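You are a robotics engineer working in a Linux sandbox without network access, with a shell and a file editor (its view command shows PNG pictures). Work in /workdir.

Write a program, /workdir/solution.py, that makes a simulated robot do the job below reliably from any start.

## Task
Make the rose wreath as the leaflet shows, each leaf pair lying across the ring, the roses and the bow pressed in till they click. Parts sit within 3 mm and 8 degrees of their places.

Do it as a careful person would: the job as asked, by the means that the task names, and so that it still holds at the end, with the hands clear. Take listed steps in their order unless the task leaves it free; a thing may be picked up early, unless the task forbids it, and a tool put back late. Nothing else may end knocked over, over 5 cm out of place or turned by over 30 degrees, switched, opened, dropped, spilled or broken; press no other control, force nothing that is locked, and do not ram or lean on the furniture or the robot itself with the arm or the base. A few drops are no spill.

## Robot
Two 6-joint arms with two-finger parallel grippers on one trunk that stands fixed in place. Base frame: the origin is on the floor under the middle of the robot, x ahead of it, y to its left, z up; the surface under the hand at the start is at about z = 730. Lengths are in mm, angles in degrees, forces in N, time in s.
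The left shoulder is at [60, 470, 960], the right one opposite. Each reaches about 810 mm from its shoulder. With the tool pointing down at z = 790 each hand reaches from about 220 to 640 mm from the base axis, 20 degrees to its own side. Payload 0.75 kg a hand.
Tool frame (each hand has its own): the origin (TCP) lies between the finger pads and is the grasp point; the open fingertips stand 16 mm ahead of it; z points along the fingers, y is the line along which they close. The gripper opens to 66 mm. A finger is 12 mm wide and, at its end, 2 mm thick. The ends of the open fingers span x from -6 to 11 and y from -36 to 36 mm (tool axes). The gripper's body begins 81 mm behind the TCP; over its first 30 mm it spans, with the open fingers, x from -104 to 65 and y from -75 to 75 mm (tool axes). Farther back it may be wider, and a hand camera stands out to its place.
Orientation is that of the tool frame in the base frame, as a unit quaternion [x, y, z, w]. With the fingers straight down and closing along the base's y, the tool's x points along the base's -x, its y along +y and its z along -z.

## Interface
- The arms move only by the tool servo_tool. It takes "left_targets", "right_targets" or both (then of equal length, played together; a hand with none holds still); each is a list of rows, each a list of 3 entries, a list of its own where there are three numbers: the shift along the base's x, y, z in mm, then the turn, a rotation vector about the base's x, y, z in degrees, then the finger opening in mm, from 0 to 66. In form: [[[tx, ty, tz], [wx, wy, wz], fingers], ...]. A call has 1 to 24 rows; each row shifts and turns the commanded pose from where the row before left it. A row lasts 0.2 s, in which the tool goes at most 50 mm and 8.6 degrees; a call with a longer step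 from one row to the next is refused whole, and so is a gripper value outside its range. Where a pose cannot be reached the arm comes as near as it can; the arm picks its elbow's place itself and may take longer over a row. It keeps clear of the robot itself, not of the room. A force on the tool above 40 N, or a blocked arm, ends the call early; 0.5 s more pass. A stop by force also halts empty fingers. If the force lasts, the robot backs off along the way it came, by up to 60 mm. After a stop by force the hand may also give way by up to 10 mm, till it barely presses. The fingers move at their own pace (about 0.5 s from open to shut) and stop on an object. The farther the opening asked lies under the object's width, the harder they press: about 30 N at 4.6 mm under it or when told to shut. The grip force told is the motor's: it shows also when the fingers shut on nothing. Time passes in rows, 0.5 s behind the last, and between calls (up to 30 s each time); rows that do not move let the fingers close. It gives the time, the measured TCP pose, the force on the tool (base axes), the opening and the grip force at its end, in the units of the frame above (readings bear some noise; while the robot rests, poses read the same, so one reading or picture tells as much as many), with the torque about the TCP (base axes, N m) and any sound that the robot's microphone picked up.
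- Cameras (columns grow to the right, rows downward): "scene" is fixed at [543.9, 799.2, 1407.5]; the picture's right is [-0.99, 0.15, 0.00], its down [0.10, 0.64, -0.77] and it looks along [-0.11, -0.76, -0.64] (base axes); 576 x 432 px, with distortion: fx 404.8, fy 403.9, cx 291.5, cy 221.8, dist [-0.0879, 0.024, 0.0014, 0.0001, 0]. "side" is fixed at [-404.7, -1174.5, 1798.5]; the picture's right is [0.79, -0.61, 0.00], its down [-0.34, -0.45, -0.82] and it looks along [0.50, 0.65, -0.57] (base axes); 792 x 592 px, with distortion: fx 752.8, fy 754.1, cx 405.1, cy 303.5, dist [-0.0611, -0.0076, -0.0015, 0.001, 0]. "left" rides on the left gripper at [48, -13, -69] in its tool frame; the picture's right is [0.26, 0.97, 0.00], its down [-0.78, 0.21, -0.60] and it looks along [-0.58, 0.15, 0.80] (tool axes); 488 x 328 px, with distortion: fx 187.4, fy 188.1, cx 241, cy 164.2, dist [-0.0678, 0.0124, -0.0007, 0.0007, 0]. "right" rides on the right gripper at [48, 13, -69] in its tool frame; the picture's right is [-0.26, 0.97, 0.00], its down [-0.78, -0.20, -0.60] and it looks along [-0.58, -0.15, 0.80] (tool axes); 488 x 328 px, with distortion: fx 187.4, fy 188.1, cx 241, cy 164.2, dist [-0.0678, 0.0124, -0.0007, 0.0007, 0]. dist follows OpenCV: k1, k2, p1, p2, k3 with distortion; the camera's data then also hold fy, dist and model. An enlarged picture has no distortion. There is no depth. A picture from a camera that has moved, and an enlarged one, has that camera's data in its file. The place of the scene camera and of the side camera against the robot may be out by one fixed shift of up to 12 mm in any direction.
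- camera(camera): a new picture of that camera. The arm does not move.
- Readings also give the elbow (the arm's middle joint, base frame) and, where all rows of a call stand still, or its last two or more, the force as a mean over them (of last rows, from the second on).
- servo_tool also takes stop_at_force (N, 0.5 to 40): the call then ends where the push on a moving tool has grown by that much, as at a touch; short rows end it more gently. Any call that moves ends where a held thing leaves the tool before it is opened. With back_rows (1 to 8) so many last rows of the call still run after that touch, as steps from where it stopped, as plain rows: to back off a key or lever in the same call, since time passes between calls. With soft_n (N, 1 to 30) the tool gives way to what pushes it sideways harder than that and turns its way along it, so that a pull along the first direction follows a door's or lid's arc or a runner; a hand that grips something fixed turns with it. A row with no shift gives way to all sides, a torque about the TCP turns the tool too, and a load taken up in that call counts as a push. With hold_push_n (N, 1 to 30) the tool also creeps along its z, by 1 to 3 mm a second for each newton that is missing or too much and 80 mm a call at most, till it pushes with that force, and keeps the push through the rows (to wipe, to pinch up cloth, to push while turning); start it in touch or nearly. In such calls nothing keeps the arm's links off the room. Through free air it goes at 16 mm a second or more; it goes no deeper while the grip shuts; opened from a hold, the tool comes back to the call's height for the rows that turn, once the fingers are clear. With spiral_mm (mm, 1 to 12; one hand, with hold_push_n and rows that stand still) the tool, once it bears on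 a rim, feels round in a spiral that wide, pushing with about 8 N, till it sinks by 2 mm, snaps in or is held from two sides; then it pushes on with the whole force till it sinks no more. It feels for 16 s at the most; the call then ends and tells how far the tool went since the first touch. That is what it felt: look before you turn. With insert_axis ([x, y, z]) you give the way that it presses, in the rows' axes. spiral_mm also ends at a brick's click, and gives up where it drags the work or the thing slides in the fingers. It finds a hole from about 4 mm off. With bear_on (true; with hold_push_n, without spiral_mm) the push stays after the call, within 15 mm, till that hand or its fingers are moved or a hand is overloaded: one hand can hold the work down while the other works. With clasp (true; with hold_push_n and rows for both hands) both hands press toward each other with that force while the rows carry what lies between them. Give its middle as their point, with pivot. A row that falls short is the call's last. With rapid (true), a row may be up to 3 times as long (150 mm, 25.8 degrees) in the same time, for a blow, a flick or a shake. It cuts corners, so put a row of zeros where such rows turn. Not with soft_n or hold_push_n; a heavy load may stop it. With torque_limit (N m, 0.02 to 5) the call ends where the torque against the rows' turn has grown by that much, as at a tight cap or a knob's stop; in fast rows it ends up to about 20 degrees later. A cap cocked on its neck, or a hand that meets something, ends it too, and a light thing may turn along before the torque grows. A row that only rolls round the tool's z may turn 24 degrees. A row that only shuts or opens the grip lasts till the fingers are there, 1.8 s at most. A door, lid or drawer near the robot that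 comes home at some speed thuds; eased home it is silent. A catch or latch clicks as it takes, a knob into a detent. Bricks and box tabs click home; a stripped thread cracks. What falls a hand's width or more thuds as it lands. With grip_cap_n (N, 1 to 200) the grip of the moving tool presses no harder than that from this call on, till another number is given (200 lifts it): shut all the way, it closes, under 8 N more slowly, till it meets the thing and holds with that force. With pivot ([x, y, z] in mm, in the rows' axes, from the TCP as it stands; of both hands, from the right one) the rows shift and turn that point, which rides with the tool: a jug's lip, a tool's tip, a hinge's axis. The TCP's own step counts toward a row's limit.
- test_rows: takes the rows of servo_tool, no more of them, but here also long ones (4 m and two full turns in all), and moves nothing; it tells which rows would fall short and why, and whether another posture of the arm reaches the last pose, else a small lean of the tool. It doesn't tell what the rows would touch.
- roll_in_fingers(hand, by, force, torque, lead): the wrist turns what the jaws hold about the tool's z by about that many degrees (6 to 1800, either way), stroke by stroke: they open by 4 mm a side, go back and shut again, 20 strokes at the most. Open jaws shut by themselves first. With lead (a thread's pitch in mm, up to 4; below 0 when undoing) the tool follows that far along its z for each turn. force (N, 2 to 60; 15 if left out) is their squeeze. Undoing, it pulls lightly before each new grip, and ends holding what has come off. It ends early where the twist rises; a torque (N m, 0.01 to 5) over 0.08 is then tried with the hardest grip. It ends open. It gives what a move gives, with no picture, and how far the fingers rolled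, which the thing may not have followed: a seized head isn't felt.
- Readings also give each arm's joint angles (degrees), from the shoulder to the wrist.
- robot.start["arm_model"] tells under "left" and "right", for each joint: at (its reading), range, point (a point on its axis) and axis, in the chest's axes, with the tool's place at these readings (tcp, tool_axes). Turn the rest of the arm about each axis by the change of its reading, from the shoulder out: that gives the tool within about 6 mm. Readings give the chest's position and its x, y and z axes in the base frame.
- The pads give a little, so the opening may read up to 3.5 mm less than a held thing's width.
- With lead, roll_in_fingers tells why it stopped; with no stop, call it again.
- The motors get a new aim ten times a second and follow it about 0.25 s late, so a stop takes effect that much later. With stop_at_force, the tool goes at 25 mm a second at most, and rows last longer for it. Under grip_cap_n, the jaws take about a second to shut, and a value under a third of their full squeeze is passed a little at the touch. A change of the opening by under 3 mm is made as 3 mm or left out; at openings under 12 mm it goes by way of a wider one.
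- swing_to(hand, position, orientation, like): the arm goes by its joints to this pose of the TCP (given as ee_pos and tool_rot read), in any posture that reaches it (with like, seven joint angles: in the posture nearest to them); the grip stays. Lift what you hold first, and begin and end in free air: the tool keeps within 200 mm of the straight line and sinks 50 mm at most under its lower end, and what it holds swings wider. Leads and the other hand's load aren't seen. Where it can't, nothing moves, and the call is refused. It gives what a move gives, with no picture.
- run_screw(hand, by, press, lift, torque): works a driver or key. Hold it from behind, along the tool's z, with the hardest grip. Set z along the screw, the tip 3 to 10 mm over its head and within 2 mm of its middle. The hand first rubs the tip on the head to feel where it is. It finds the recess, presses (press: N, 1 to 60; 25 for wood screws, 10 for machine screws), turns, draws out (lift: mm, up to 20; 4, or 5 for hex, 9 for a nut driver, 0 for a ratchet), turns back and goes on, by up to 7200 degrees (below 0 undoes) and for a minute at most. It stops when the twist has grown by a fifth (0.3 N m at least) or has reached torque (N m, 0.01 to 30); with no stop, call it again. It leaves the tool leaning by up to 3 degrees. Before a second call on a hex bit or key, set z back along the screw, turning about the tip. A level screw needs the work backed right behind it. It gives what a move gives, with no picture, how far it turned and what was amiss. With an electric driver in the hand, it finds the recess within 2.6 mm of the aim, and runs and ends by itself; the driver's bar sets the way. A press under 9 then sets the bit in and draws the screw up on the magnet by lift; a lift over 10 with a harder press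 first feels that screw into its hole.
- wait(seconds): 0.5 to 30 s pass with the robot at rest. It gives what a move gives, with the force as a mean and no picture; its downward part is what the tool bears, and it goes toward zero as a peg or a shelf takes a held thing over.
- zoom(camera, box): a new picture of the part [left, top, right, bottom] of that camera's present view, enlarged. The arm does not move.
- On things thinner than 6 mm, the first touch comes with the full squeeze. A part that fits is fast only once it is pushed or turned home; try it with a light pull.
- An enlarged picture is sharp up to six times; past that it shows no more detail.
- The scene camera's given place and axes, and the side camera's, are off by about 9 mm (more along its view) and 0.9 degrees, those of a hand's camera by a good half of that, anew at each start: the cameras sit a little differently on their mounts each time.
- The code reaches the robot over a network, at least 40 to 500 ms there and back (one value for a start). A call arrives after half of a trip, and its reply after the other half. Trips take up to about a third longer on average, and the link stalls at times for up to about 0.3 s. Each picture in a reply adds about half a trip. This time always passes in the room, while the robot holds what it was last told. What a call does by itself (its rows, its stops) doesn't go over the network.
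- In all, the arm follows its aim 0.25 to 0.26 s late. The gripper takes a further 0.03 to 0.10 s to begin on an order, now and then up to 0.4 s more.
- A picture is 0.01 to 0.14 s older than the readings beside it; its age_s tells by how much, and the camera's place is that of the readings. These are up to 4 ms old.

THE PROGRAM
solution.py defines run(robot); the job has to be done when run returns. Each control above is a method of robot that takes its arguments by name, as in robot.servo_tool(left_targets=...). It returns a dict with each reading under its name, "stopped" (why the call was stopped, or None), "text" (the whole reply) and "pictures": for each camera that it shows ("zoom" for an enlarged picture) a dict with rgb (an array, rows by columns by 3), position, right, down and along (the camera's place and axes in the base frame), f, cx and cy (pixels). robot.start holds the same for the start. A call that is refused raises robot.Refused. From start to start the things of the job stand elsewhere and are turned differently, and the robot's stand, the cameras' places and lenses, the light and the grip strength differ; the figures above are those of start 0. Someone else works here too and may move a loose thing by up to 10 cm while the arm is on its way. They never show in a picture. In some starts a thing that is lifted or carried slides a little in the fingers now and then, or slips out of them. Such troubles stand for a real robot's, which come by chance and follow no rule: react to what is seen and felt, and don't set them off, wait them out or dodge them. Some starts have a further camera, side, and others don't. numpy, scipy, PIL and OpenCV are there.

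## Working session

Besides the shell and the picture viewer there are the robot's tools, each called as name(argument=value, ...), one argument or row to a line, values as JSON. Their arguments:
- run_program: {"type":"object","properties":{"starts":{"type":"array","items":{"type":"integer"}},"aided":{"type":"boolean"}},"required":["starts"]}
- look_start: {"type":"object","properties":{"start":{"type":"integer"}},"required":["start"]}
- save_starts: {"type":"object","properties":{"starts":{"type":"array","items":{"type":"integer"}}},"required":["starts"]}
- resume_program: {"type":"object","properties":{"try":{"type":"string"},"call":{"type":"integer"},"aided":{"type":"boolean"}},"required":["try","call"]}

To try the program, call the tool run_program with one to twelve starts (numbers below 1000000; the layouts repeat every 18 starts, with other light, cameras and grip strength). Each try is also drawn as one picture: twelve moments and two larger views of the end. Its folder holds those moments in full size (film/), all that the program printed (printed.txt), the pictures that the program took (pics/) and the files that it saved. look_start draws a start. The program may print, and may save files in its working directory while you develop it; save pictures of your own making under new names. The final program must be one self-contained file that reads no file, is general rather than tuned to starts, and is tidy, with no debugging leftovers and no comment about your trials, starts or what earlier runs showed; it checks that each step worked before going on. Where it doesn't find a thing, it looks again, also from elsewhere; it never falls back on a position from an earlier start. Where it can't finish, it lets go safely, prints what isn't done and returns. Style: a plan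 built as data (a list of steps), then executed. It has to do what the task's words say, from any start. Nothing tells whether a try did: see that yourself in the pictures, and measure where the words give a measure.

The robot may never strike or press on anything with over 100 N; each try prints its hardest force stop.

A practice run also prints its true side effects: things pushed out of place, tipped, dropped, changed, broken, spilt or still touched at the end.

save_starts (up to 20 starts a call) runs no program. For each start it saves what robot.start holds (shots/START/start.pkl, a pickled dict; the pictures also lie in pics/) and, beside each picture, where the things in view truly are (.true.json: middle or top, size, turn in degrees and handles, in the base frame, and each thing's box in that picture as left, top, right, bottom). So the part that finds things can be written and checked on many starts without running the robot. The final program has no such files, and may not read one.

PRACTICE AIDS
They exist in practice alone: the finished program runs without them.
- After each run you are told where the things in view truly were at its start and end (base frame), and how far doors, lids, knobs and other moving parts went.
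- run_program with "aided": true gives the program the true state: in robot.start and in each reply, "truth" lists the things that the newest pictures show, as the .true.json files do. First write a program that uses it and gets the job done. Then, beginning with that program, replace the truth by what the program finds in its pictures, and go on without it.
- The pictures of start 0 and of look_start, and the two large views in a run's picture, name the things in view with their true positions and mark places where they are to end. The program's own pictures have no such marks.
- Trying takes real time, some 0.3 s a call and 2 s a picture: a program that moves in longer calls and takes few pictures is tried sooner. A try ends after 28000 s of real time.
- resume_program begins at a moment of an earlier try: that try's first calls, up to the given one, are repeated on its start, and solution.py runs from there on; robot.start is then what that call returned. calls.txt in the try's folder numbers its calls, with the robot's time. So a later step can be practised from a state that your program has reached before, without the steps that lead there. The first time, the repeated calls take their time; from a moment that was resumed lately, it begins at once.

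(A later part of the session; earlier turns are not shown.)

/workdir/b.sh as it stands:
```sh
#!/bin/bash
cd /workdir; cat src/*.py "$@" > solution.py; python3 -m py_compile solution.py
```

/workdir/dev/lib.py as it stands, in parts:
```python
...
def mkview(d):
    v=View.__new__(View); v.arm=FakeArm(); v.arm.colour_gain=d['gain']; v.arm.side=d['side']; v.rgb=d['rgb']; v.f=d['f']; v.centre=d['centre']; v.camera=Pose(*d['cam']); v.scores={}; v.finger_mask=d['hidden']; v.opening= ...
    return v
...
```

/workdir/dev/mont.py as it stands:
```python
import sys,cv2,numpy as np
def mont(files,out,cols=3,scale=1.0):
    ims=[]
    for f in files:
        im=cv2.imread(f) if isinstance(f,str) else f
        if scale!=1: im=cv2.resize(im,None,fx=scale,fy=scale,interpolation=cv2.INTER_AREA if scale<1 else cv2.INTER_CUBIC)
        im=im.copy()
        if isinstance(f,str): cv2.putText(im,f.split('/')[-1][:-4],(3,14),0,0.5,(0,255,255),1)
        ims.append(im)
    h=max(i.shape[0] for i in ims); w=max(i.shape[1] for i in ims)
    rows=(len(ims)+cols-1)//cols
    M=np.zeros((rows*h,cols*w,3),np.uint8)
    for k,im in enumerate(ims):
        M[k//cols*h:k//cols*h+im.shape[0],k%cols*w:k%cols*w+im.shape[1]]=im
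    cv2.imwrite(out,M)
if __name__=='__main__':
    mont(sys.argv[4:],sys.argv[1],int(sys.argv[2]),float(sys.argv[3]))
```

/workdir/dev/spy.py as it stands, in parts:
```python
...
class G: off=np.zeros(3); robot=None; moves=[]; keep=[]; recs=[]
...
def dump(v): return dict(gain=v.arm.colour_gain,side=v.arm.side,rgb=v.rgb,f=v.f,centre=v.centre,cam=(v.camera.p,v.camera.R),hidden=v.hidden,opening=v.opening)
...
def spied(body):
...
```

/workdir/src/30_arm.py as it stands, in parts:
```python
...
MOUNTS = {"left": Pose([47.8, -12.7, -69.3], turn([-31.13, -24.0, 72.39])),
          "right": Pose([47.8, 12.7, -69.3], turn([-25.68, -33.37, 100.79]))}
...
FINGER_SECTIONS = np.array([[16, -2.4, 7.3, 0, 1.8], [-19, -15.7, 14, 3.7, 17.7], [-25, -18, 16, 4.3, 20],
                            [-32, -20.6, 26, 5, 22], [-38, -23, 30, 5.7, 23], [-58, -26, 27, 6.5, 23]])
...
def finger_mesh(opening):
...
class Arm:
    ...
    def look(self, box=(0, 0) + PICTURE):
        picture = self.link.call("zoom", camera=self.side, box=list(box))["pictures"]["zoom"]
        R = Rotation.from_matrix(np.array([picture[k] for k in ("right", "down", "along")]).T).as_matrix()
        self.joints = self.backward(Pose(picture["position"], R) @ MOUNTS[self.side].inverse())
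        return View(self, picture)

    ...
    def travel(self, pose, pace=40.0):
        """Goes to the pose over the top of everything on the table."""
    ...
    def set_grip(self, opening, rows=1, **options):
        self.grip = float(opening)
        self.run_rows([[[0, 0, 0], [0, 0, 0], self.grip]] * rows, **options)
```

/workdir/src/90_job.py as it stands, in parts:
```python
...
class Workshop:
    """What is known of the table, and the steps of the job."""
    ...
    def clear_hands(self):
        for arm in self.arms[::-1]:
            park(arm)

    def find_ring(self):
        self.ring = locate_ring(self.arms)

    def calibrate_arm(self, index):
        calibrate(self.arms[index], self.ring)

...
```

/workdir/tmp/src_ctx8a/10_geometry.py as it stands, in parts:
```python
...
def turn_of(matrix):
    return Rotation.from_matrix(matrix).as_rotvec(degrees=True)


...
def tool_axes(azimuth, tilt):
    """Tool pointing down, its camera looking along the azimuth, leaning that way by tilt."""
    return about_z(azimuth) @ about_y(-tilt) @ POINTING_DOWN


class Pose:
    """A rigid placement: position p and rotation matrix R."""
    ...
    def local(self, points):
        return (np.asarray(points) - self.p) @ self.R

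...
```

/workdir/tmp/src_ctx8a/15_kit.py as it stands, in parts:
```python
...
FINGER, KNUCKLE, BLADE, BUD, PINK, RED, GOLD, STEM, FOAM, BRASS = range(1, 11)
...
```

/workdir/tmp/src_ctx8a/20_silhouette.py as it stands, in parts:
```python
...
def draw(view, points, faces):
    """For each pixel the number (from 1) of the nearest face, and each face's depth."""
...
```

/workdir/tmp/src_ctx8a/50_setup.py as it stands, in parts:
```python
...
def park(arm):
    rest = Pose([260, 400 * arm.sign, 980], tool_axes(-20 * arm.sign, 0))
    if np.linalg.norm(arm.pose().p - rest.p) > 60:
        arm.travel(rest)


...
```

```bash
cd /workdir; cd runs/036_start13; python3 ../../dev/mont.py ../../tmp/m.png 3 1 o844_ref.jpg o854_sight.jpg o974_sight.jpg o965_ref.jpg o727_sight.jpg o732_sight.jpg; grep -n -E '#(72[0-9]|73[0-9]) ' log.txt | cut -c1-220;  grep -E 'route.*left' log.txt | head -3 | cut -c1-120
```

```text
250:  #723 settle 1.5 calls 4 [-0.3  0.5 -0.3]
251:  #727 sight f 0.33 0.37 0.33 0.37 0.00 0.00 0.00 g 6.2 sq -0.00 dheld [ 0.4  0.4 -0.2] [-0.1 -0.3  0.4] off [0. 0. 0.] tip [466.1   7.3 794.8] c [466.1   7.2 811.3] yaw 100.1 tilt 0.2 TRUE leaf [467.2   7.6 810. ] y
252:  #732 sight f 0.33 0.33 0.33 0.00 0.00 0.00 g 6.2 sq -0.00 dheld [0. 0. 0.] [0. 0. 0.] off [0. 0. 0.] tip [529.7  85.3 789.8] c [529.6  85.3 806.3] yaw 51.6 tilt 0.4 TRUE leaf [529.2  85.6 805. ] yaw -128.0 tilt 0
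254:  #739 TOPPLED g 6.2
  #561 route 2.46 left hole 2 spin -105 pitch -29 h 27.5 roll 0 picklean 19 margins 15 20 [527.6  86.8 739. ] tilt 0 w 1
  #605 route 4.94 left hole 2 spin -255 pitch -35 h 27.5 roll 0 picklean 34 margins 12 17 [527.6  86.8 739. ] tilt 0 w 1
  #713 route 2.28 left hole 2 spin 60 pitch -22 h 28.5 roll 0 picklean 22 margins 13 15 [527.6  86.8 739. ] tilt 0 w 13 
```

View /workdir/tmp/m.png

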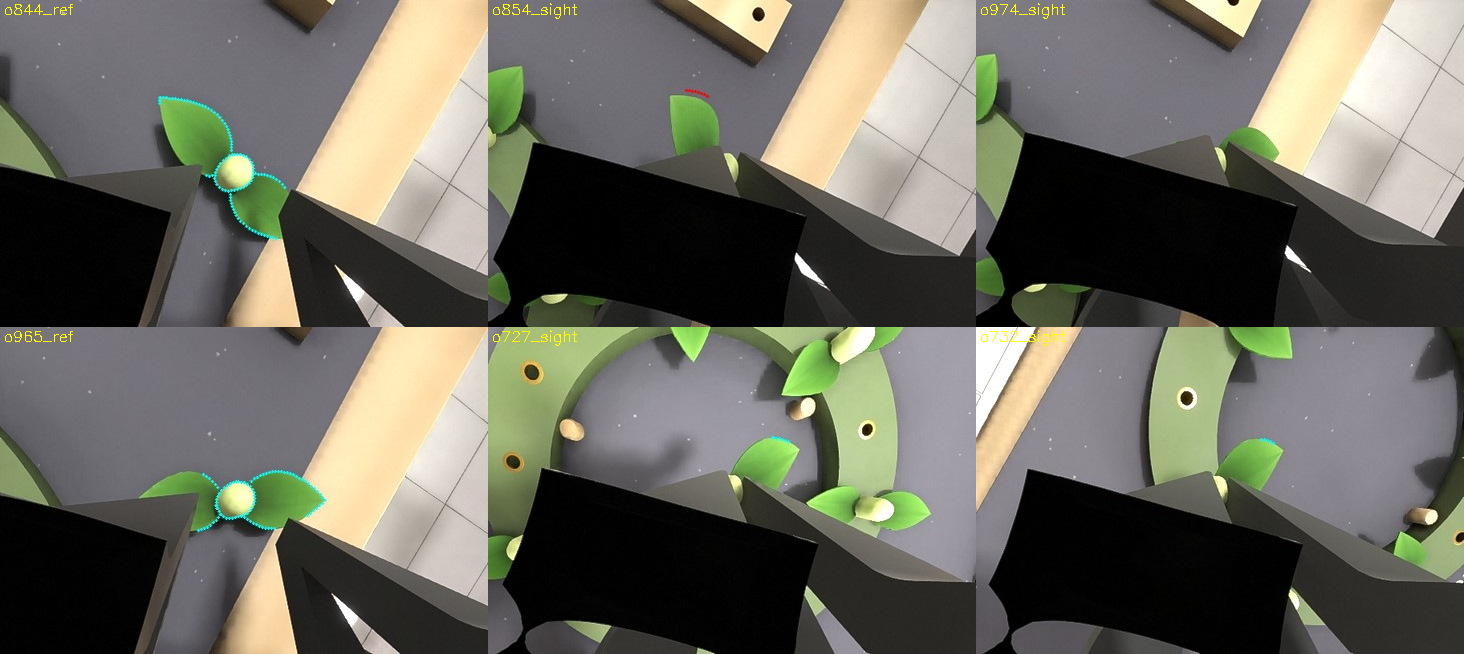

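```bash
cd /workdir; cat src/50_setup.py src/40_ring.py; for d in runs/03[3-6]*; do awk -v d=$d '/route/{arm=$4; w=($0~/w 13/); first=1} /sight f/&&first&&w{first=0; s[arm]=s[arm]" "$4} END{print d,"L:",s["left"],"  R:",s["right"]}' $d/log.txt | cut -c6-200; done
```

```text
RING_AREA = np.array([470.0, 0.0, RING_TOP])
CALIBRATION_VIEWS = ((230, 0, 15), (210, -55, 25), (215, 60, 5), (200, 25, 42), (260, -25, -8), (190, 85, 28),
                     (200, -85, 10), (300, 0, 35))
FINGER_BOX = (104, 30, 384, 218)


def park(arm):
    rest = Pose([260, 400 * arm.sign, 980], tool_axes(-20 * arm.sign, 0))
    if np.linalg.norm(arm.pose().p - rest.p) > 60:
        arm.travel(rest)


def glimpse_ring(arm, area):
    """A picture of the ring and its middle, or None."""
    for ahead, aside in ((0, 0), (70, 0), (-70, 0), (0, 110), (0, -110)):
        point = area + [ahead, aside, 0]
        poses = (arm.viewpoint(point, 380, 0.5 * arm.azimuth(point), tilt) for tilt in (15, 22, 30, 38))
        pose = next((pose for pose in poses if arm.margin(pose) > 4), None)
        if pose is None:
            continue
        arm.travel(pose)
        view = arm.look()
        centre, contrast = match_band(view, FOAM, area, RING_RADII, 14, 240, 4)
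        if contrast > 0.4:
            balance_colours(view, centre)
            return arm.look_at(centre, 340), centre
    return None


def locate_ring(arms):
    glimpses = []
    for arm in arms:
        glimpses.append(glimpse_ring(arm, RING_AREA))
        park(arm)
    if None in glimpses:
        raise Setback("the ring is not to be seen")
    yaw = loop_heading(glimpses)
    return Pose(np.mean([centre for _, centre in glimpses], axis=0), about_z(yaw if abs(yaw) > 10 else 0))


def calibrate(arm, ring):
    """Fits the camera's mount to the fingers, and the arm's errors to the ring's eyelets seen from many sides."""
    views, finger_views = [], []
    for distance, swing, tilt in CALIBRATION_VIEWS:
        for nearer in (0, 40, 80, 120):
            azimuth = arm.azimuth(ring.p)
            pose = arm.viewpoint(ring.p - nearer * circle(1, azimuth)[0], distance, azimuth + swing, tilt)
            pose = pose.shifted(max(865 - pose.p[2], 0) * UP)
            if arm.margin(pose) > 4 and ring.local(pose.p)[0] < 60:
                arm.move(pose, floor=880)
                finger_views.append(arm.look(FINGER_BOX))
                views.append(arm.look_at(ring.p, 250))
                break
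    park(arm)
    finger_views.append(arm.look(FINGER_BOX))
    if calibrate_mount(arm, finger_views) < 0.3:
        raise Setback(f"the {arm.side} camera does not make out its fingers")
    holes = ring.place(HOLE_CIRCLE * circle(HOLE_COUNT))
    for search in (None, 5):
        sightings = []
        for view in views:
            view.camera, view.finger_mask = arm.pose(view.joints) @ arm.mount, None
            eyelets = register_ring(view, ring) if search is None else sight_eyelets(view, holes, search)
            if len(eyelets) >= 3:
                sightings.append((view, eyelets))
        if len(sightings) < 3 or calibrate_joints(arm, sightings) > 1.5:
            raise Setback(f"the {arm.side} camera does not make out the ring's eyelets")


def track_ring(arm, ring):
    """The ring's pose by a fresh look at its free eyelets, in case it has been moved."""
    glimpse = glimpse_ring(arm, ring.p)
    eyelets = register_ring(glimpse[0], Pose(glimpse[1], ring.R)) if glimpse else []
    if len(eyelets) < 3:
        return ring
    model = np.array([(hole - glimpse[1])[:2] @ [1, 1j] for hole, _ in eyelets])
    seen = np.array([glimpse[0].on_level(pixel, RING_TOP)[:2] @ [1, 1j] for _, pixel in eyelets])
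    spin = np.exp(1j * np.angle(np.vdot(model - model.mean(), seen - seen.mean())))
    middle = seen.mean() - spin * model.mean()
    if np.abs(middle + spin * model - seen).max() > 3 or np.abs(model + ring.p[:2] @ [1, 1j] - seen).mean() < 6:
        return ring
    return Pose([middle.real, middle.imag, RING_TOP], about_z(np.angle(spin, deg=True)) @ ring.R)


# ---------------------------------------------------------------- the ring as the frame of the job

def level_grid(centre, half, step):
    """World points of a level square round the centre, and their offsets from it."""
    ticks = np.arange(-half, half + step / 2, step)
    offsets = np.stack(np.meshgrid(ticks, ticks, indexing="ij"), -1)
    return centre + np.concatenate([offsets, np.zeros(offsets.shape[:2] + (1,))], -1), offsets


def match_band(view, label, centre, radii, rim, search, step):
    """Where near the centre a level band of this material shows best, and its contrast with the rim round it."""
    half = step * np.ceil((radii[1] + rim) / step)
    world, offsets = level_grid(centre, half + search, step)
    values, seen = view.sample(view.score(label), world)
    radius = np.linalg.norm(level_grid(centre, half, step)[1], axis=-1)
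    band = ramp(radius, radii[0] - step / 2, radii[0] + step / 2) * ramp(radius, radii[1] + step / 2, radii[1] - step / 2)
    around = (1 - band) * (radius < radii[1] + rim) * (radius > (radii[0] - rim if label == FOAM else radii[1] - 1))
    means = []
    for mask in (band.astype(np.float32), around.astype(np.float32)):
        area = cv2.matchTemplate(seen.astype(np.float32), mask, cv2.TM_CCORR)
        least = mask.sum() * (0.35 if label == FOAM else 0.9)
        means.append(np.where(area > least, cv2.matchTemplate(values * seen, mask, cv2.TM_CCORR) / (area + 1e-3), np.nan))
    contrast = np.nan_to_num(means[0] - means[1])
    i, j = np.unravel_index(np.argmax(contrast), contrast.shape)
    if min(i, j) == 0 or max(i, j) == len(contrast) - 1:
        return centre, 0.0
    near = contrast[i - 1:i + 2, j - 1:j + 2]
    fine = [(line[0] - line[2]) / 2 / min(line[0] - 2 * line[1] + line[2], -1e-6) for line in (near[:, 1], near[1])]
    return centre + [*((np.array([i, j]) + fine - (len(contrast) - 1) / 2) * step), 0], float(contrast[i, j])


def find_eyelet(view, hole, search):
    """The pixel of the brass eyelet near this point, or None."""
    if not view.sample(view.score(BRASS), hole[None])[1][0]:
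        return None
    place, contrast = match_band(view, BRASS, hole, (3.8, EYELET_RADIUS), 2.5, search, 0.4)
    (green, seen) = view.sample(view.score(FOAM), place + 9.5 * circle(12))
    return view.project(place) if contrast > 0.35 and seen.any() and green[seen].mean() > 0.6 else None


def balance_colours(view, centre):
    """Sets the camera's white balance from the board inside the ring."""
    colours, seen = view.sample(view.rgb.astype(np.float32), level_grid(centre, 40, 4)[0])
    if seen.sum() > 40:
        gain = BOARD_COLOUR / np.median(colours[seen], axis=0)
        view.arm.colour_gain = (gain / gain[1]).astype(np.float32)
        view.scores.clear()


def loop_heading(views_and_centres):
    """Direction from the ring's middle to its red hanging loop."""
    angles = np.arange(360)
    redness = np.zeros(360)
    for view, centre in views_and_centres:
        points = centre - 6 * UP + np.arange(120, 146, 2.0)[:, None, None] * circle(360)
        values, seen = view.sample(view.score(RED), points)
        redness += np.minimum((values * seen).sum(0), 3)
    window = np.abs(wrap(angles[:, None] - angles)) <= 8
    best = np.argmax((window @ redness + 2) * (1.5 + np.cos(np.radians(angles))))
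    weights = window[best] * (redness + 1e-6)
    return float(wrap(best + weights @ wrap(angles - best) / weights.sum()))


def sight_eyelets(view, holes, search):
    """Pairs of a hole and the pixel where its eyelet shows."""
    found = [(hole, find_eyelet(view, hole, search)) for hole in holes]
    return [(hole, pixel) for hole, pixel in found if pixel is not None]


def register_ring(view, ring):
    """Eyelets in a picture whose camera pose is still rough."""
    centre, contrast = match_band(view, FOAM, ring.p, RING_RADII, 14, 75, 3)
    if contrast < 0.4:
        return []
    holes = ring.place(HOLE_CIRCLE * circle(HOLE_COUNT))
    spins = np.arange(-12.5, 13, 1.0)
    brass = []
    for spin in spins:
        around = centre + HOLE_CIRCLE * circle(HOLE_COUNT, heading(ring.R[:, 0]) + spin)
        values, seen = view.sample(view.score(BRASS), around[:, None] + 4.5 * circle(8))
        brass.append((values * seen).sum())
    around = centre + HOLE_CIRCLE * circle(HOLE_COUNT, heading(ring.R[:, 0]) + spins[np.argmax(brass)])
    found = [(hole, find_eyelet(view, guess, 10)) for hole, guess in zip(holes, around)]
    return [(hole, pixel) for hole, pixel in found if pixel is not None]


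def calibrate_joints(arm, sightings):
    """Fits the arm's errors to (view, eyelets) sightings; gives the median miss in mm."""
    def misses(x):
        parts = []
        for view, eyelets in sightings:
            holes, pixels = map(np.array, zip(*eyelets))
            local = (arm.pose(view.joints, Errors(arm.shoulder, x)) @ arm.mount).local(holes)
            parts.append(((view.pixels(local) - pixels) * local[:, 2:] / view.f).ravel())
        return np.concatenate(parts)

    x = arm.errors.shares
    for scale in (None, 2.0, 0.7):
        weight = 1 / 2 if scale is None else 2 / np.sqrt(1 + (misses(x) / scale) ** 2)
        x = least_squares(lambda y: np.r_[misses(y) * weight, y], x, max_nfev=8).x
    arm.errors = Errors(arm.shoulder, x)
    return float(np.median(np.abs(misses(x))))


def calibrate_mount(arm, views):
    """Fits the camera's place on the gripper to the fingers' outline in pictures of one box with changing backgrounds."""
    view, fingers = views[0], finger_mesh(views[0].opening)
    view.scores = {"rgb": np.max([v.balanced for v in views], axis=0)}
    mount = MOUNTS[arm.side]
    best = (-1, mount)
    for along in (0, 9, -9):
        start = mount.shifted(along * mount.axis)
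        x, found = fit_outline([view], fingers, [FINGER], lambda x, _: start.nudged(x).local(fingers.vertices),
                               [8, 8, 8, 0.4, 0.4, 0.4], (45, 35, 25, 16, 10, 6, 4, 3, 3))
        best = max(best, (found, start.nudged(x)), key=lambda pair: pair[0])
    arm.mount = best[1]
    return best[0]


033_start18 L:  0.86   R:  0.81 0.83 0.85 0.76 0.83 0.82 0.87
033_start21 L:  0.87   R:  0.90 0.89 0.80 0.74 0.48 0.87 0.84
033_start26 L:  0.71   R:  0.50 0.81 0.79 0.87 0.63 0.86 0.86
033_start27 L:  0.86   R:  0.86 0.84 0.75 0.82 0.86 0.86 0.70
033_start29 L:  0.77 0.85 0.87   R:  0.84 0.86 0.79 0.88 0.86 0.85 0.00 0.85
033_start31 L:    R:  0.85 0.75 0.73 0.72 0.83 0.86 0.67
033_start32 L:  0.85 0.71 0.78   R:  0.78 0.38 0.88 0.87 0.87 0.89
033_start34 L:  0.85 0.76 0.87   R:  0.82 0.86 0.86 0.73 0.85 0.83 0.88
033_start35 L:    R:  0.88 0.89 0.74 0.85 0.87 0.78 0.83
034_start0 L:    R:  0.84 0.80 0.82 0.75 0.85 0.83 0.76
034_start1 L:  0.78   R:  0.74 0.89 0.87 0.81 0.84 0.84 0.85
034_start2 L:  0.85   R:  0.88 0.73 0.84 0.84 0.84 0.81 0.80
034_start4 L:  0.85 0.87 0.88 0.89   R:  0.84 0.83 0.71 0.84 0.85 0.86
034_start6 L:  0.71 0.84 0.88   R:  0.80 0.78 0.89 0.87 0.85 0.88 0.88
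035_start0 L:  0.85   R:  0.85 0.82 0.83 0.74 0.82 0.81 0.86
035_start1 L:  0.77   R:  0.77 0.86 0.87 0.83 0.84 0.84 0.85
035_start2 L:  0.84   R:  0.88 0.73 0.84 0.85 0.85 0.12 0.79
035_start4 L:  0.83 0.87 0.86 0.84 0.88   R:  0.81 0.83 0.85 0.85 0.83 0.85
035_start6 L:  0.84 0.83 0.87   R:  0.72 0.78 0.82 0.88 0.86 0.89 0.88
036_start0 L:  0.79   R:  0.81 0.83 0.79 0.75 0.76 0.84 0.50 0.00 0.33 0.80 0.00 0.00 0.00 0.47 0.86
036_start11 L:  0.50 0.78 0.86 0.87 0.75   R:  0.85 0.82 0.77 0.72 0.72 0.84 0.84 0.85
036_start13 L:  0.00 0.00 0.33 0.00 0.00 0.24 0.00 0.00 0.00 0.00 0.00   R:  0.85 0.76 0.69 0.80 0.80 0.85 0.76 0.87 0.59 0.73 0.68
036_start14 L:  0.83 0.82 0.74 0.80 0.80 0.44   R:  0.84 0.60 0.68 0.88 0.77 0.84 0.84 0.84 0.67
036_start2 L:    R:  0.89 0.71 0.84 0.89 0.59 0.83 0.75 0.80 0.86 0.79 0.82
036_start3 L:  0.77   R:  0.85 0.85 0.84 0.78 0.87 0.88 0.86 0.83 0.88 0.86
036_start9 L:  0.85   R:  0.83 0.83 0.82 0.84 0.84 0.89 0.00 0.60 0.88 0.63 0.83
```

```bash
cd /workdir; cp -r src tmp/src_ctx9a; cat > dev/knuckle.py <<'E'
def body(robot):
    s=Workshop(robot); s.clear_hands(); s.find_ring(); out=[]
    for i,a in enumerate(s.arms):
        s.calibrate_arm(i)
        a.travel(Pose([400,520*a.sign,860],tool_axes(0,0)))
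        for o in (66,30,17,6):
            a.set_grip(o,rows=4)
            for box in ((0,0,488,328),(140,80,348,220)):
                v=a.look(box); d=dump(v); d['mount']=(a.mount.p,a.mount.R); d['box']=box; out.append(d)
        print(a.side,'mount',a.mount.p-MOUNTS[a.side].p,turn_of(a.mount.R@MOUNTS[a.side].R.T))
        a.grip=66.; park(a)
    G.keep=out
run=spied(body)
E
./b.sh dev/spy.py dev/knuckle.py
```

```text
(no output)
```

run_program(
  starts=[13,0,3,9,14,21,26,32],
  aided=true,
)

```text
start 13: the program ran to its end; ended at 146 s after 92 calls; force stops 0; side effects: none; picture: runs/037_start13/film.png
truly, at the start (base frame, mm): leaf pair middle [295.0, -274.0, 746.0], turned -89.0 degrees; leaf pair middle [429.0, -198.0, 748.0], turned 119.0 degrees; leaf pair middle [473.0, -225.0, 755.0], turned -90.0 degrees; leaf pair middle [573.0, -220.0, 745.0], turned 67.0 degrees; leaf pair middle [349.0, -340.0, 755.0], turned -90.0 degrees; leaf pair middle [411.0, -340.0, 755.0], turned -90.0 degrees; leaf pair middle [516.0, -388.0, 752.0], turned 29.0 degrees; ribbon bow middle [343.0, 174.0, 753.0], turned -173.0 degrees; pink rose middle [585.0, 420.0, 750.0], turned 133.0 degrees; red rose middle [510.0, 438.0, 750.0], turned 41.0 degrees; pink rose middle [423.0, 415.0, 750.0], turned 178.0 degrees; pink rose middle [345.0, 309.0, 756.0], turned -12.0 degrees; red rose middle [563.0, 307.0, 756.0], turned -154.0 degrees; pink rose middle [347.0, 415.0, 750.0], turned -86.0 degrees; wreath ring middle [483.0, 0.0, 744.0], turned -90.0 degrees; wreath project board middle [464.0, 0.0, 741.0], turned -90.0 degrees
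truly, at the end (base frame, mm): leaf pair middle [295.0, -274.0, 746.0], turned -89.0 degrees; leaf pair middle [429.0, -198.0, 748.0], turned 119.0 degrees; leaf pair middle [473.0, -225.0, 755.0], turned -90.0 degrees; leaf pair middle [573.0, -220.0, 745.0], turned 67.0 degrees; leaf pair middle [349.0, -340.0, 755.0], turned -90.0 degrees; leaf pair middle [411.0, -340.0, 755.0], turned -90.0 degrees; leaf pair middle [516.0, -388.0, 752.0], turned 29.0 degrees; ribbon bow middle [343.0, 174.0, 753.0], turned -173.0 degrees; pink rose middle [585.0, 420.0, 750.0], turned 133.0 degrees; red rose middle [510.0, 438.0, 750.0], turned 41.0 degrees; pink rose middle [423.0, 415.0, 750.0], turned 178.0 degrees; pink rose middle [345.0, 309.0, 756.0], turned -12.0 degrees; red rose middle [563.0, 307.0, 756.0], turned -154.0 degrees; pink rose middle [347.0, 415.0, 750.0], turned -86.0 degrees

start 0: the program ran to its end; ended at 111 s after 92 calls; force stops 0; side effects: none; picture: runs/037_start0/film.png
truly, at the start (base frame, mm): leaf pair middle [381.0, -189.0, 745.0], turned 33.0 degrees; leaf pair middle [593.0, -223.0, 752.0], turned 122.0 degrees; leaf pair middle [473.0, -225.0, 755.0], turned -90.0 degrees; leaf pair middle [535.0, -225.0, 755.0], turned -90.0 degrees; leaf pair middle [378.0, -376.0, 752.0], turned 96.0 degrees; leaf pair middle [496.0, -418.0, 746.0], turned -13.0 degrees; leaf pair middle [548.0, -360.0, 752.0], turned 12.0 degrees; ribbon bow middle [541.0, 198.0, 747.0], turned 152.0 degrees; pink rose middle [364.0, 355.0, 759.0], turned -90.0 degrees; red rose middle [578.0, 372.0, 756.0], turned -16.0 degrees; pink rose middle [499.0, 444.0, 750.0], turned -116.0 degrees; pink rose middle [364.0, 275.0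, 759.0], turned -90.0 degrees; red rose middle [401.0, 448.0, 750.0], turned 36.0 degrees; pink rose middle [578.0, 276.0, 756.0], turned 130.0 degrees; wreath ring middle [483.0, 0.0, 744.0], turned -90.0 degrees; wreath project board middle [464.0, 0.0, 741.0], turned -90.0 degrees
truly, at the end (base frame, mm): leaf pair middle [381.0, -189.0, 745.0], turned 33.0 degrees; leaf pair middle [593.0, -223.0, 752.0], turned 122.0 degrees; leaf pair middle [473.0, -225.0, 755.0], turned -90.0 degrees; leaf pair middle [535.0, -225.0, 755.0], turned -90.0 degrees; leaf pair middle [378.0, -376.0, 752.0], turned 96.0 degrees; leaf pair middle [496.0, -418.0, 746.0], turned -13.0 degrees; leaf pair middle [548.0, -360.0, 752.0], turned 12.0 degrees; ribbon bow middle [541.0, 198.0, 747.0], turned 152.0 degrees; pink rose middle [364.0, 355.0, 759.0], turned -90.0 degrees; red rose middle [578.0, 372.0, 756.0], turned -16.0 degrees; pink rose middle [499.0, 444.0, 750.0], turned -116.0 degrees; pink rose middle [364.0, 275.0, 759.0], turned -90.0 degrees; red rose middle [401.0, 448.0, 750.0], turned 36.0 degrees; pink rose middle [578.0, 276.0, 756.0], turned 130.0 degrees

start 3: the program ran to its end; ended at 131 s after 92 calls; force stops 0; side effects: none; picture: runs/037_start3/film.png
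truly, at the start (base frame, mm): leaf pair middle [309.0, -333.0, 743.0], turned 79.0 degrees; leaf pair middle [411.0, -225.0, 755.0], turned -90.0 degrees; leaf pair middle [381.0, -449.0, 746.0], turned 63.0 degrees; leaf pair middle [561.0, -278.0, 752.0], turned 78.0 degrees; leaf pair middle [349.0, -340.0, 755.0], turned -90.0 degrees; leaf pair middle [411.0, -340.0, 755.0], turned -90.0 degrees; leaf pair middle [465.0, -419.0, 746.0], turned 79.0 degrees; ribbon bow middle [350.0, 200.0, 756.0], turned -90.0 degrees; pink rose middle [415.0, 394.0, 756.0], turned -36.0 degrees; red rose middle [585.0, 356.0, 756.0], turned -163.0 degrees; pink rose middle [585.0, 442.0, 750.0], turned -31.0 degrees; pink rose middle [485.0, 433.0, 750.0], turned 177.0 degrees; red rose middle [449.0, 274.0, 759.0], turned -90.0 degrees; pink rose middle [588.0, 272.0, 756.0], turned -147.0 degrees; wreath ring middle [483.0, 0.0, 744.0], turned -90.0 degrees; wreath project board middle [464.0, 0.0, 741.0], turned -90.0 degrees
truly, at the end (base frame, mm): leaf pair middle [309.0, -333.0, 743.0], turned 79.0 degrees; leaf pair middle [411.0, -225.0, 755.0], turned -90.0 degrees; leaf pair middle [381.0, -449.0, 746.0], turned 63.0 degrees; leaf pair middle [561.0, -278.0, 752.0], turned 78.0 degrees; leaf pair middle [349.0, -340.0, 755.0], turned -90.0 degrees; leaf pair middle [411.0, -340.0, 755.0], turned -90.0 degrees; leaf pair middle [465.0, -419.0, 746.0], turned 79.0 degrees; ribbon bow middle [350.0, 200.0, 756.0], turned -90.0 degrees; pink rose middle [415.0, 394.0, 756.0], turned -36.0 degrees; red rose middle [585.0, 356.0, 756.0], turned -163.0 degrees; pink rose middle [585.0, 442.0, 750.0], turned -31.0 degrees; pink rose middle [485.0, 433.0, 750.0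], turned 177.0 degrees; red rose middle [449.0, 274.0, 759.0], turned -90.0 degrees; pink rose middle [588.0, 272.0, 756.0], turned -147.0 degrees

start 9: the program ran to its end; ended at 128 s after 92 calls; force stops 0; side effects: none; picture: runs/037_start9/film.png
truly, at the start (base frame, mm): leaf pair middle [598.0, -254.0, 752.0], turned -174.0 degrees; leaf pair middle [411.0, -225.0, 755.0], turned -90.0 degrees; leaf pair middle [324.0, -206.0, 752.0], turned 89.0 degrees; leaf pair middle [558.0, -341.0, 752.0], turned -65.0 degrees; leaf pair middle [349.0, -340.0, 755.0], turned -90.0 degrees; leaf pair middle [425.0, -375.0, 745.0], turned 34.0 degrees; leaf pair middle [500.0, -280.0, 752.0], turned 83.0 degrees; ribbon bow middle [417.0, 181.0, 747.0], turned 104.0 degrees; pink rose middle [364.0, 354.0, 759.0], turned -90.0 degrees; red rose middle [405.0, 439.0, 750.0], turned -73.0 degrees; pink rose middle [528.0, 417.0, 750.0], turned 9.0 degrees; pink rose middle [364.0, 274.0, 759.0], turned -90.0 degrees; red rose middle [449.0, 274.0, 759.0], turned -90.0 degrees; pink rose middle [534.0, 274.0, 759.0], turned -90.0 degrees; wreath ring middle [483.0, 0.0, 744.0], turned -90.0 degrees; wreath project board middle [464.0, 0.0, 741.0], turned -90.0 degrees
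truly, at the end (base frame, mm): leaf pair middle [598.0, -254.0, 752.0], turned -174.0 degrees; leaf pair middle [411.0, -225.0, 755.0], turned -90.0 degrees; leaf pair middle [324.0, -206.0, 752.0], turned 89.0 degrees; leaf pair middle [558.0, -341.0, 752.0], turned -65.0 degrees; leaf pair middle [349.0, -340.0, 755.0], turned -90.0 degrees; leaf pair middle [425.0, -375.0, 745.0], turned 34.0 degrees; leaf pair middle [500.0, -280.0, 752.0], turned 83.0 degrees; ribbon bow middle [417.0, 181.0, 747.0], turned 104.0 degrees; pink rose middle [364.0, 354.0, 759.0], turned -90.0 degrees; red rose middle [405.0, 439.0, 750.0], turned -73.0 degrees; pink rose middle [528.0, 417.0, 750.0], turned 9.0 degrees; pink rose middle [364.0, 274.0, 759.0], turned -90.0 degrees; red rose middle [449.0, 274.0, 759.0], turned -90.0 degrees; pink rose middle [534.0, 274.0, 759.0], turned -90.0 degrees

start 14: the program ran to its end; ended at 116 s after 89 calls; force stops 0; side effects: none; picture: runs/037_start14/film.png
truly, at the start (base frame, mm): leaf pair middle [362.0, -158.0, 744.0], turned -111.0 degrees; leaf pair middle [461.0, -175.0, 755.0], turned -90.0 degrees; leaf pair middle [391.0, -341.0, 752.0], turned -124.0 degrees; leaf pair middle [649.0, -243.0, 752.0], turned 115.0 degrees; leaf pair middle [573.0, -281.0, 752.0], turned 62.0 degrees; leaf pair middle [461.0, -290.0, 755.0], turned -90.0 degrees; leaf pair middle [505.0, -389.0, 746.0], turned -6.0 degrees; ribbon bow middle [538.0, 240.0, 747.0], turned -134.0 degrees; pink rose middle [414.0, 404.0, 759.0], turned -90.0 degrees; red rose middle [579.0, 496.0, 750.0], turned -45.0 degrees; pink rose middle [644.0, 385.0, 756.0], turned -64.0 degrees; pink rose middle [414.0, 324.0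, 759.0], turned -90.0 degrees; red rose middle [556.0, 369.0, 756.0], turned -89.0 degrees; pink rose middle [481.0, 499.0, 750.0], turned 31.0 degrees; wreath ring middle [533.0, 50.0, 744.0], turned -90.0 degrees; wreath project board middle [514.0, 50.0, 741.0], turned -90.0 degrees
truly, at the end (base frame, mm): leaf pair middle [362.0, -158.0, 744.0], turned -111.0 degrees; leaf pair middle [461.0, -175.0, 755.0], turned -90.0 degrees; leaf pair middle [391.0, -341.0, 752.0], turned -124.0 degrees; leaf pair middle [649.0, -243.0, 752.0], turned 115.0 degrees; leaf pair middle [573.0, -281.0, 752.0], turned 62.0 degrees; leaf pair middle [461.0, -290.0, 755.0], turned -90.0 degrees; leaf pair middle [505.0, -389.0, 746.0], turned -6.0 degrees; ribbon bow middle [538.0, 240.0, 747.0], turned -134.0 degrees; pink rose middle [414.0, 404.0, 759.0], turned -90.0 degrees; red rose middle [579.0, 496.0, 750.0], turned -45.0 degrees; pink rose middle [644.0, 385.0, 756.0], turned -64.0 degrees; pink rose middle [414.0, 324.0, 759.0], turned -90.0 degrees; red rose middle [556.0, 369.0, 756.0], turned -89.0 degrees; pink rose middle [481.0, 499.0, 750.0], turned 31.0 degrees

start 21: the program ran to its end; ended at 138 s after 92 calls; force stops 0; side effects: none; picture: runs/037_start21/film.png
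truly, at the start (base frame, mm): leaf pair middle [309.0, -333.0, 743.0], turned 79.0 degrees; leaf pair middle [411.0, -225.0, 755.0], turned -90.0 degrees; leaf pair middle [381.0, -449.0, 746.0], turned 63.0 degrees; leaf pair middle [561.0, -278.0, 752.0], turned 78.0 degrees; leaf pair middle [349.0, -340.0, 755.0], turned -90.0 degrees; leaf pair middle [411.0, -340.0, 755.0], turned -90.0 degrees; leaf pair middle [465.0, -419.0, 746.0], turned 79.0 degrees; ribbon bow middle [350.0, 200.0, 756.0], turned -90.0 degrees; pink rose middle [415.0, 394.0, 756.0], turned -36.0 degrees; red rose middle [585.0, 356.0, 756.0], turned -163.0 degrees; pink rose middle [585.0, 442.0, 750.0], turned -31.0 degrees; pink rose middle [485.0, 433.0, 750.0], turned 177.0 degrees; red rose middle [449.0, 274.0, 759.0], turned -90.0 degrees; pink rose middle [588.0, 272.0, 756.0], turned -147.0 degrees; wreath ring middle [483.0, 0.0, 744.0], turned -90.0 degrees; wreath project board middle [464.0, 0.0, 741.0], turned -90.0 degrees
truly, at the end (base frame, mm): leaf pair middle [309.0, -333.0, 743.0], turned 79.0 degrees; leaf pair middle [411.0, -225.0, 755.0], turned -90.0 degrees; leaf pair middle [381.0, -449.0, 746.0], turned 63.0 degrees; leaf pair middle [561.0, -278.0, 752.0], turned 78.0 degrees; leaf pair middle [349.0, -340.0, 755.0], turned -90.0 degrees; leaf pair middle [411.0, -340.0, 755.0], turned -90.0 degrees; leaf pair middle [465.0, -419.0, 746.0], turned 79.0 degrees; ribbon bow middle [350.0, 200.0, 756.0], turned -90.0 degrees; pink rose middle [415.0, 394.0, 756.0], turned -36.0 degrees; red rose middle [585.0, 356.0, 756.0], turned -163.0 degrees; pink rose middle [585.0, 442.0, 750.0], turned -31.0 degrees; pink rose middle [485.0, 433.0, 750.0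], turned 177.0 degrees; red rose middle [449.0, 274.0, 759.0], turned -90.0 degrees; pink rose middle [588.0, 272.0, 756.0], turned -147.0 degrees

start 26: the program ran to its end; ended at 118 s after 92 calls; force stops 0; side effects: none; picture: runs/037_start26/film.png
truly, at the start (base frame, mm): leaf pair middle [286.0, -309.0, 739.0], turned -93.0 degrees; leaf pair middle [470.0, -192.0, 745.0], turned 162.0 degrees; leaf pair middle [593.0, -314.0, 752.0], turned 103.0 degrees; leaf pair middle [535.0, -225.0, 755.0], turned -90.0 degrees; leaf pair middle [352.0, -438.0, 746.0], turned 24.0 degrees; leaf pair middle [487.0, -309.0, 745.0], turned 147.0 degrees; leaf pair middle [529.0, -397.0, 743.0], turned -156.0 degrees; ribbon bow middle [418.0, 172.0, 747.0], turned 180.0 degrees; pink rose middle [364.0, 355.0, 759.0], turned -90.0 degrees; red rose middle [444.0, 415.0, 750.0], turned 172.0 degrees; pink rose middle [523.0, 439.0, 750.0], turned 13.0 degrees; pink rose middle [372.0, 433.0, 750.0], turned -99.0 degrees; red rose middle [449.0, 275.0, 759.0], turned -90.0 degrees; pink rose middle [587.0, 317.0, 756.0], turned 90.0 degrees; wreath ring middle [483.0, 0.0, 744.0], turned -90.0 degrees; wreath project board middle [464.0, 0.0, 741.0], turned -90.0 degrees
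truly, at the end (base frame, mm): leaf pair middle [286.0, -309.0, 739.0], turned -93.0 degrees; leaf pair middle [470.0, -192.0, 745.0], turned 162.0 degrees; leaf pair middle [593.0, -314.0, 752.0], turned 103.0 degrees; leaf pair middle [535.0, -225.0, 755.0], turned -90.0 degrees; leaf pair middle [352.0, -438.0, 746.0], turned 24.0 degrees; leaf pair middle [487.0, -309.0, 745.0], turned 147.0 degrees; leaf pair middle [529.0, -397.0, 743.0], turned -156.0 degrees; ribbon bow middle [418.0, 172.0, 747.0], turned 180.0 degrees; pink rose middle [364.0, 355.0, 759.0], turned -90.0 degrees; red rose middle [444.0, 415.0, 750.0], turned 172.0 degrees; pink rose middle [523.0, 439.0, 750.0], turned 13.0 degrees; pink rose middle [372.0, 433.0, 750.0], turned -99.0 degrees; red rose middle [449.0, 275.0, 759.0], turned -90.0 degrees; pink rose middle [587.0, 317.0, 756.0], turned 90.0 degrees

start 32: the program ran to its end; ended at 128 s after 89 calls; force stops 0; side effects: none; picture: runs/037_start32/film.png
truly, at the start (base frame, mm): leaf pair middle [362.0, -158.0, 744.0], turned -111.0 degrees; leaf pair middle [461.0, -175.0, 755.0], turned -90.0 degrees; leaf pair middle [391.0, -341.0, 752.0], turned -124.0 degrees; leaf pair middle [649.0, -243.0, 752.0], turned 115.0 degrees; leaf pair middle [573.0, -281.0, 752.0], turned 62.0 degrees; leaf pair middle [461.0, -290.0, 755.0], turned -90.0 degrees; leaf pair middle [505.0, -389.0, 746.0], turned -6.0 degrees; ribbon bow middle [538.0, 240.0, 747.0], turned -134.0 degrees; pink rose middle [414.0, 404.0, 759.0], turned -90.0 degrees; red rose middle [579.0, 496.0, 750.0], turned -45.0 degrees; pink rose middle [644.0, 385.0, 756.0], turned -64.0 degrees; pink rose middle [414.0, 324.0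, 759.0], turned -90.0 degrees; red rose middle [556.0, 369.0, 756.0], turned -89.0 degrees; pink rose middle [481.0, 499.0, 750.0], turned 31.0 degrees; wreath ring middle [533.0, 50.0, 744.0], turned -90.0 degrees; wreath project board middle [514.0, 50.0, 741.0], turned -90.0 degrees
truly, at the end (base frame, mm): leaf pair middle [362.0, -158.0, 744.0], turned -111.0 degrees; leaf pair middle [461.0, -175.0, 755.0], turned -90.0 degrees; leaf pair middle [391.0, -341.0, 752.0], turned -124.0 degrees; leaf pair middle [649.0, -243.0, 752.0], turned 115.0 degrees; leaf pair middle [573.0, -281.0, 752.0], turned 62.0 degrees; leaf pair middle [461.0, -290.0, 755.0], turned -90.0 degrees; leaf pair middle [505.0, -389.0, 746.0], turned -6.0 degrees; ribbon bow middle [538.0, 240.0, 747.0], turned -134.0 degrees; pink rose middle [414.0, 404.0, 759.0], turned -90.0 degrees; red rose middle [579.0, 496.0, 750.0], turned -45.0 degrees; pink rose middle [644.0, 385.0, 756.0], turned -64.0 degrees; pink rose middle [414.0, 324.0, 759.0], turned -90.0 degrees; red rose middle [556.0, 369.0, 756.0], turned -89.0 degrees; pink rose middle [481.0, 499.0, 750.0], turned 31.0 degrees
```

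```bash
cd /workdir; grep -H mount runs/037*/log.txt | cut -c10-; cat > tmp/k1.py <<'E'
import sys; sys.path.insert(0,'dev')
from lib import *
ims=[]
for s in (13,0,9,26):
    D=pickle.load(open('runs/037_start%d/keep.pkl'%s,'rb'))
    for d in D:
        if d['box'][0]>0 and (d['opening']<9 or d['side']=='left' and 14<d['opening']<22):
            v=mkview(d); mount=Pose(*d['mount']); m=finger_mesh(d['opening'])
            num,_=draw(v,mount.local(m.vertices),m.faces)
            im=cv2.convertScaleAbs(np.ascontiguousarray(v.rgb[...,::-1]),alpha=1.3)
            for lab,col in ((FINGER,(0,255,0)),(KNUCKLE,(0,0,255))):
                c,_=cv2.findContours((np.r_[0,m.labels][num]==lab).astype(np.uint8),cv2.RETR_LIST,cv2.CHAIN_APPROX_NONE); cv2.drawContours(im,c,-1,col,1)
            cv2.putText(im,'%d %s %.0f'%(s,d['side'],d['opening']),(3,14),0,.5,(255,0,0),2); ims.append(im)
mont(ims,'tmp/m.png',3,.9)
E
python3 tmp/k1.py
```

```text
start0/log.txt:right mount [-9.3  0.5  4.6] [0.1 0.3 0. ]
start0/log.txt:left mount [ 3.2 -3.3 -5.7] [-0.2  0.1  0.1]
start13/log.txt:right mount [ 1.5  0.1 -3.4] [ 0.1  0.  -0.2]
start13/log.txt:left mount [-13.8  -8.9   6.7] [-0.1  0.2 -0.1]
start14/log.txt:right mount [-5.2 -5.3  7.4] [0.1 0.2 0.3]
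start14/log.txt:left mount [-3.5  2.9 -3.5] [-0.2  0.3  0.3]
start21/log.txt:right mount [-0.1 -1.9 -6. ] [-0.1 -0.1  0.2]
start21/log.txt:left mount [-6.8  3.   5. ] [-0.1  0.   0.2]
start26/log.txt:right mount [-2.3 -0.3  0.1] [-0.   0.2  0.1]
start26/log.txt:left mount [-9.2 -4.1 -2. ] [ 0.1  0.1 -0.3]
start3/log.txt:right mount [ 2.9  3.2 -5.1] [-0.1 -0.1 -0. ]
start3/log.txt:left mount [-6.4  2.   5.4] [-0.2  0.1 -0. ]
start32/log.txt:right mount [-1.8  1.6 -1. ] [-0.1 -0.2  0.4]
start32/log.txt:left mount [ 4.4 -3.5 -6.7] [ 0.1  0.1 -0.6]
start9/log.txt:right mount [-2.5  2.4 -4.2] [-0.1  0.1  0.3]
start9/log.txt:left mount [3.1 0.3 0.9] [-0.1  0.1 -0.5]
```

View /workdir/tmp/m.png

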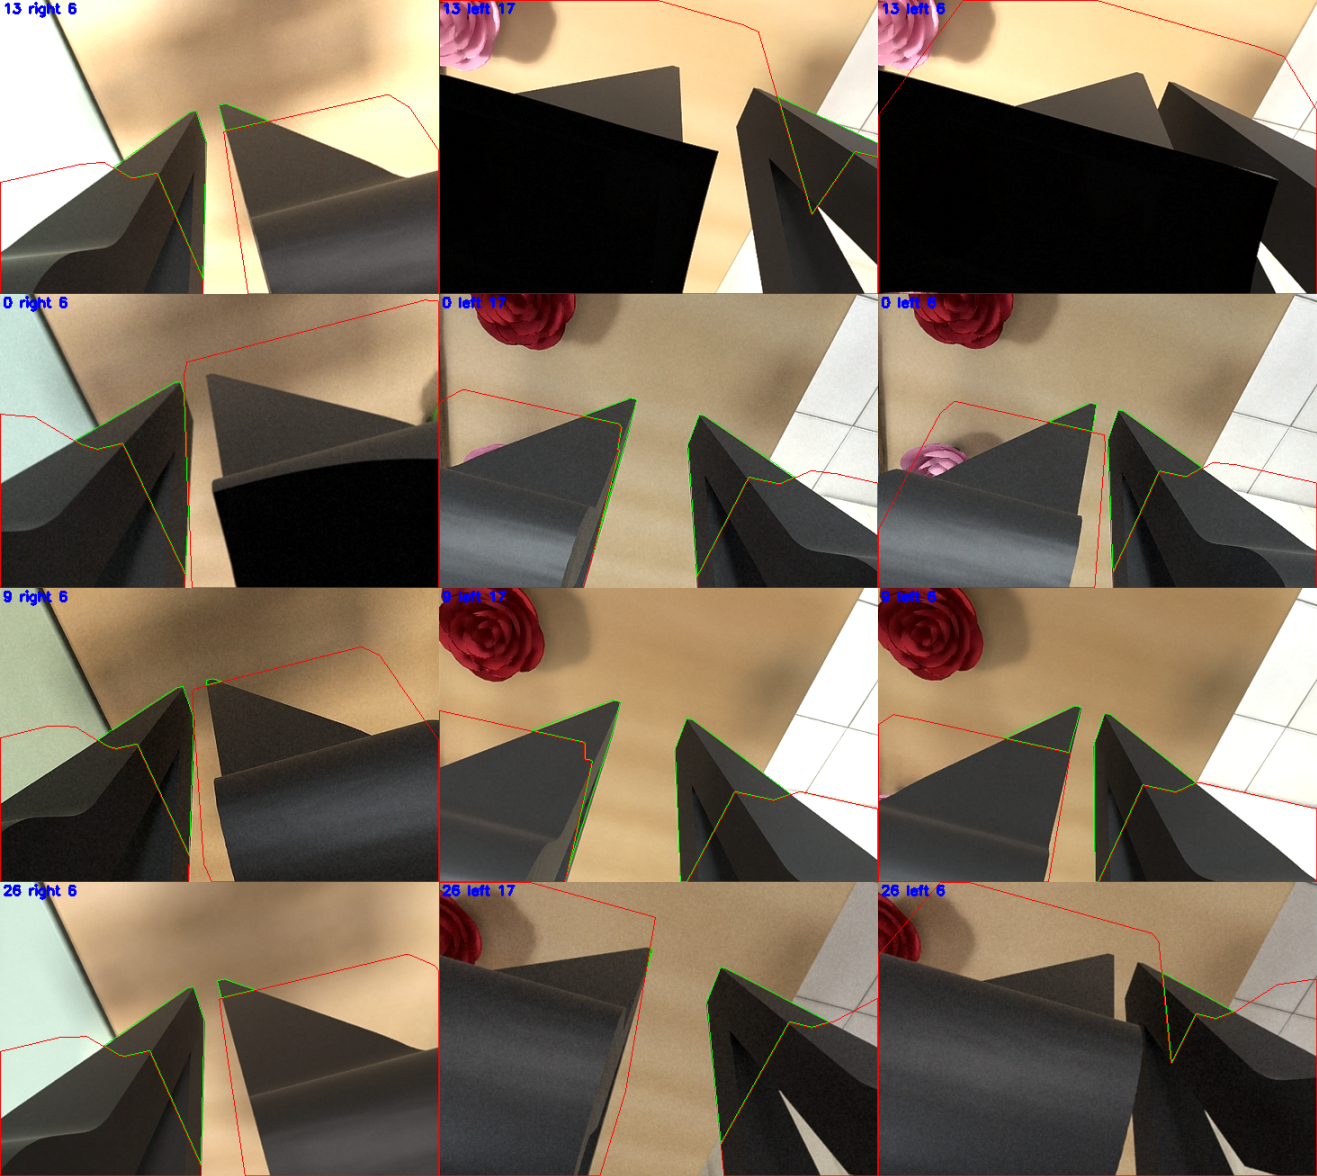

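```bash
cd /workdir; cat > tmp/k2.py <<'E'
import sys; sys.path.insert(0,'dev')
from lib import *
V=[]
for s in (13,0,3,9,14,21,26,32):
    for d in pickle.load(open('runs/037_start%d/keep.pkl'%s,'rb')):
        if d['box'][0]>0 and d['opening']<40 or d['box'][0]==0 and d['opening']>20:
            v=mkview(d); v.mount=Pose(*d['mount']); v.s=s
            g=cv2.GaussianBlur(v.rgb,(0,0),1).astype(float); mx=g.max(2); sat=(mx-g.min(2))/(mx+10)
            bg=np.percentile(mx[:100],60)
            dark=((mx<0.42*bg)&(sat<0.4))|((mx<0.72*bg)&(sat<0.17))
            v.dark=dark; V.append(v)
print(len(V))
S0=FINGER_SECTIONS.copy()
def masks(v):
    m=finger_mesh(v.opening); num,_=draw(v,v.mount.local(m.vertices),m.faces); return num>0
def cost():
    return sum((masks(v)^v.dark).mean() for v in V)/len(V)
idx=[(r,c) for r in (2,3,4,5) for c in (2,3,4)]
best=cost(); print(best)
for step in (4,2,2,1,1,.5):
    for r,c in idx:
        for sg in (-1,1):
            while True:
                FINGER_SECTIONS[r,c]+=sg*step; k=cost()
                if k<best-2e-5: best=k
                else: FINGER_SECTIONS[r,c]-=sg*step; break
    print(step,best,FINGER_SECTIONS[2:].tolist(),flush=True)
ims=[]
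for v in V:
    if v.s in (13,0,26) and (v.opening<9 or v.opening>60):
        im=cv2.convertScaleAbs(np.ascontiguousarray(v.rgb[...,::-1]),alpha=1.3)
        c,_=cv2.findContours(masks(v).astype(np.uint8),cv2.RETR_LIST,cv2.CHAIN_APPROX_NONE); cv2.drawContours(im,c,-1,(0,0,255),2); ims.append(im)
mont(ims,'tmp/m.png',4,.7)
E
time python3 tmp/k2.py
```

```text
80
0.12364257469794955
4 0.07768375256930868 [[-25.0, -18.0, -8.0, 4.300000000000001, 20.0], [-32.0, -20.6, 10.0, 5.0, 22.0], [-38.0, -23.0, 26.0, 5.699999999999999, 19.0], [-58.0, -26.0, 27.0, 10.5, 63.0]]
2 0.06483611257331927 [[-25.0, -18.0, 14.0, 4.300000000000001, 22.0], [-32.0, -20.6, 10.0, 5.0, 22.0], [-38.0, -23.0, 22.0, 5.699999999999999, 13.0], [-58.0, -26.0, 27.0, 8.5, 65.0]]
2 0.06319253835163186 [[-25.0, -18.0, 14.0, 4.300000000000001, 24.0], [-32.0, -20.6, 16.0, 7.0, 22.0], [-38.0, -23.0, 22.0, 5.699999999999999, 13.0], [-58.0, -26.0, 25.0, 8.5, 75.0]]
1 0.06264123364415701 [[-25.0, -18.0, 13.0, 4.300000000000001, 24.0], [-32.0, -20.6, 17.0, 6.0, 22.0], [-38.0, -23.0, 22.0, 5.699999999999999, 13.0], [-58.0, -26.0, 25.0, 7.5, 75.0]]
1 0.06246733531358102 [[-25.0, -18.0, 13.0, 4.300000000000001, 24.0], [-32.0, -20.6, 17.0, 6.0, 22.0], [-38.0, -23.0, 22.0, 5.699999999999999, 13.0], [-58.0, -26.0, 23.0, 7.5, 76.0]]
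0.5 0.06228983368426331 [[-25.0, -18.0, 13.0, 4.800000000000001, 23.5], [-32.0, -20.6, 17.0, 6.0, 22.5], [-38.0, -23.0, 22.0, 6.199999999999999, 13.0], [-58.0, -26.0, 23.0, 7.5, 76.0]]
real	0m37.728s
user	0m37.739s
sys	0m0.188s
```

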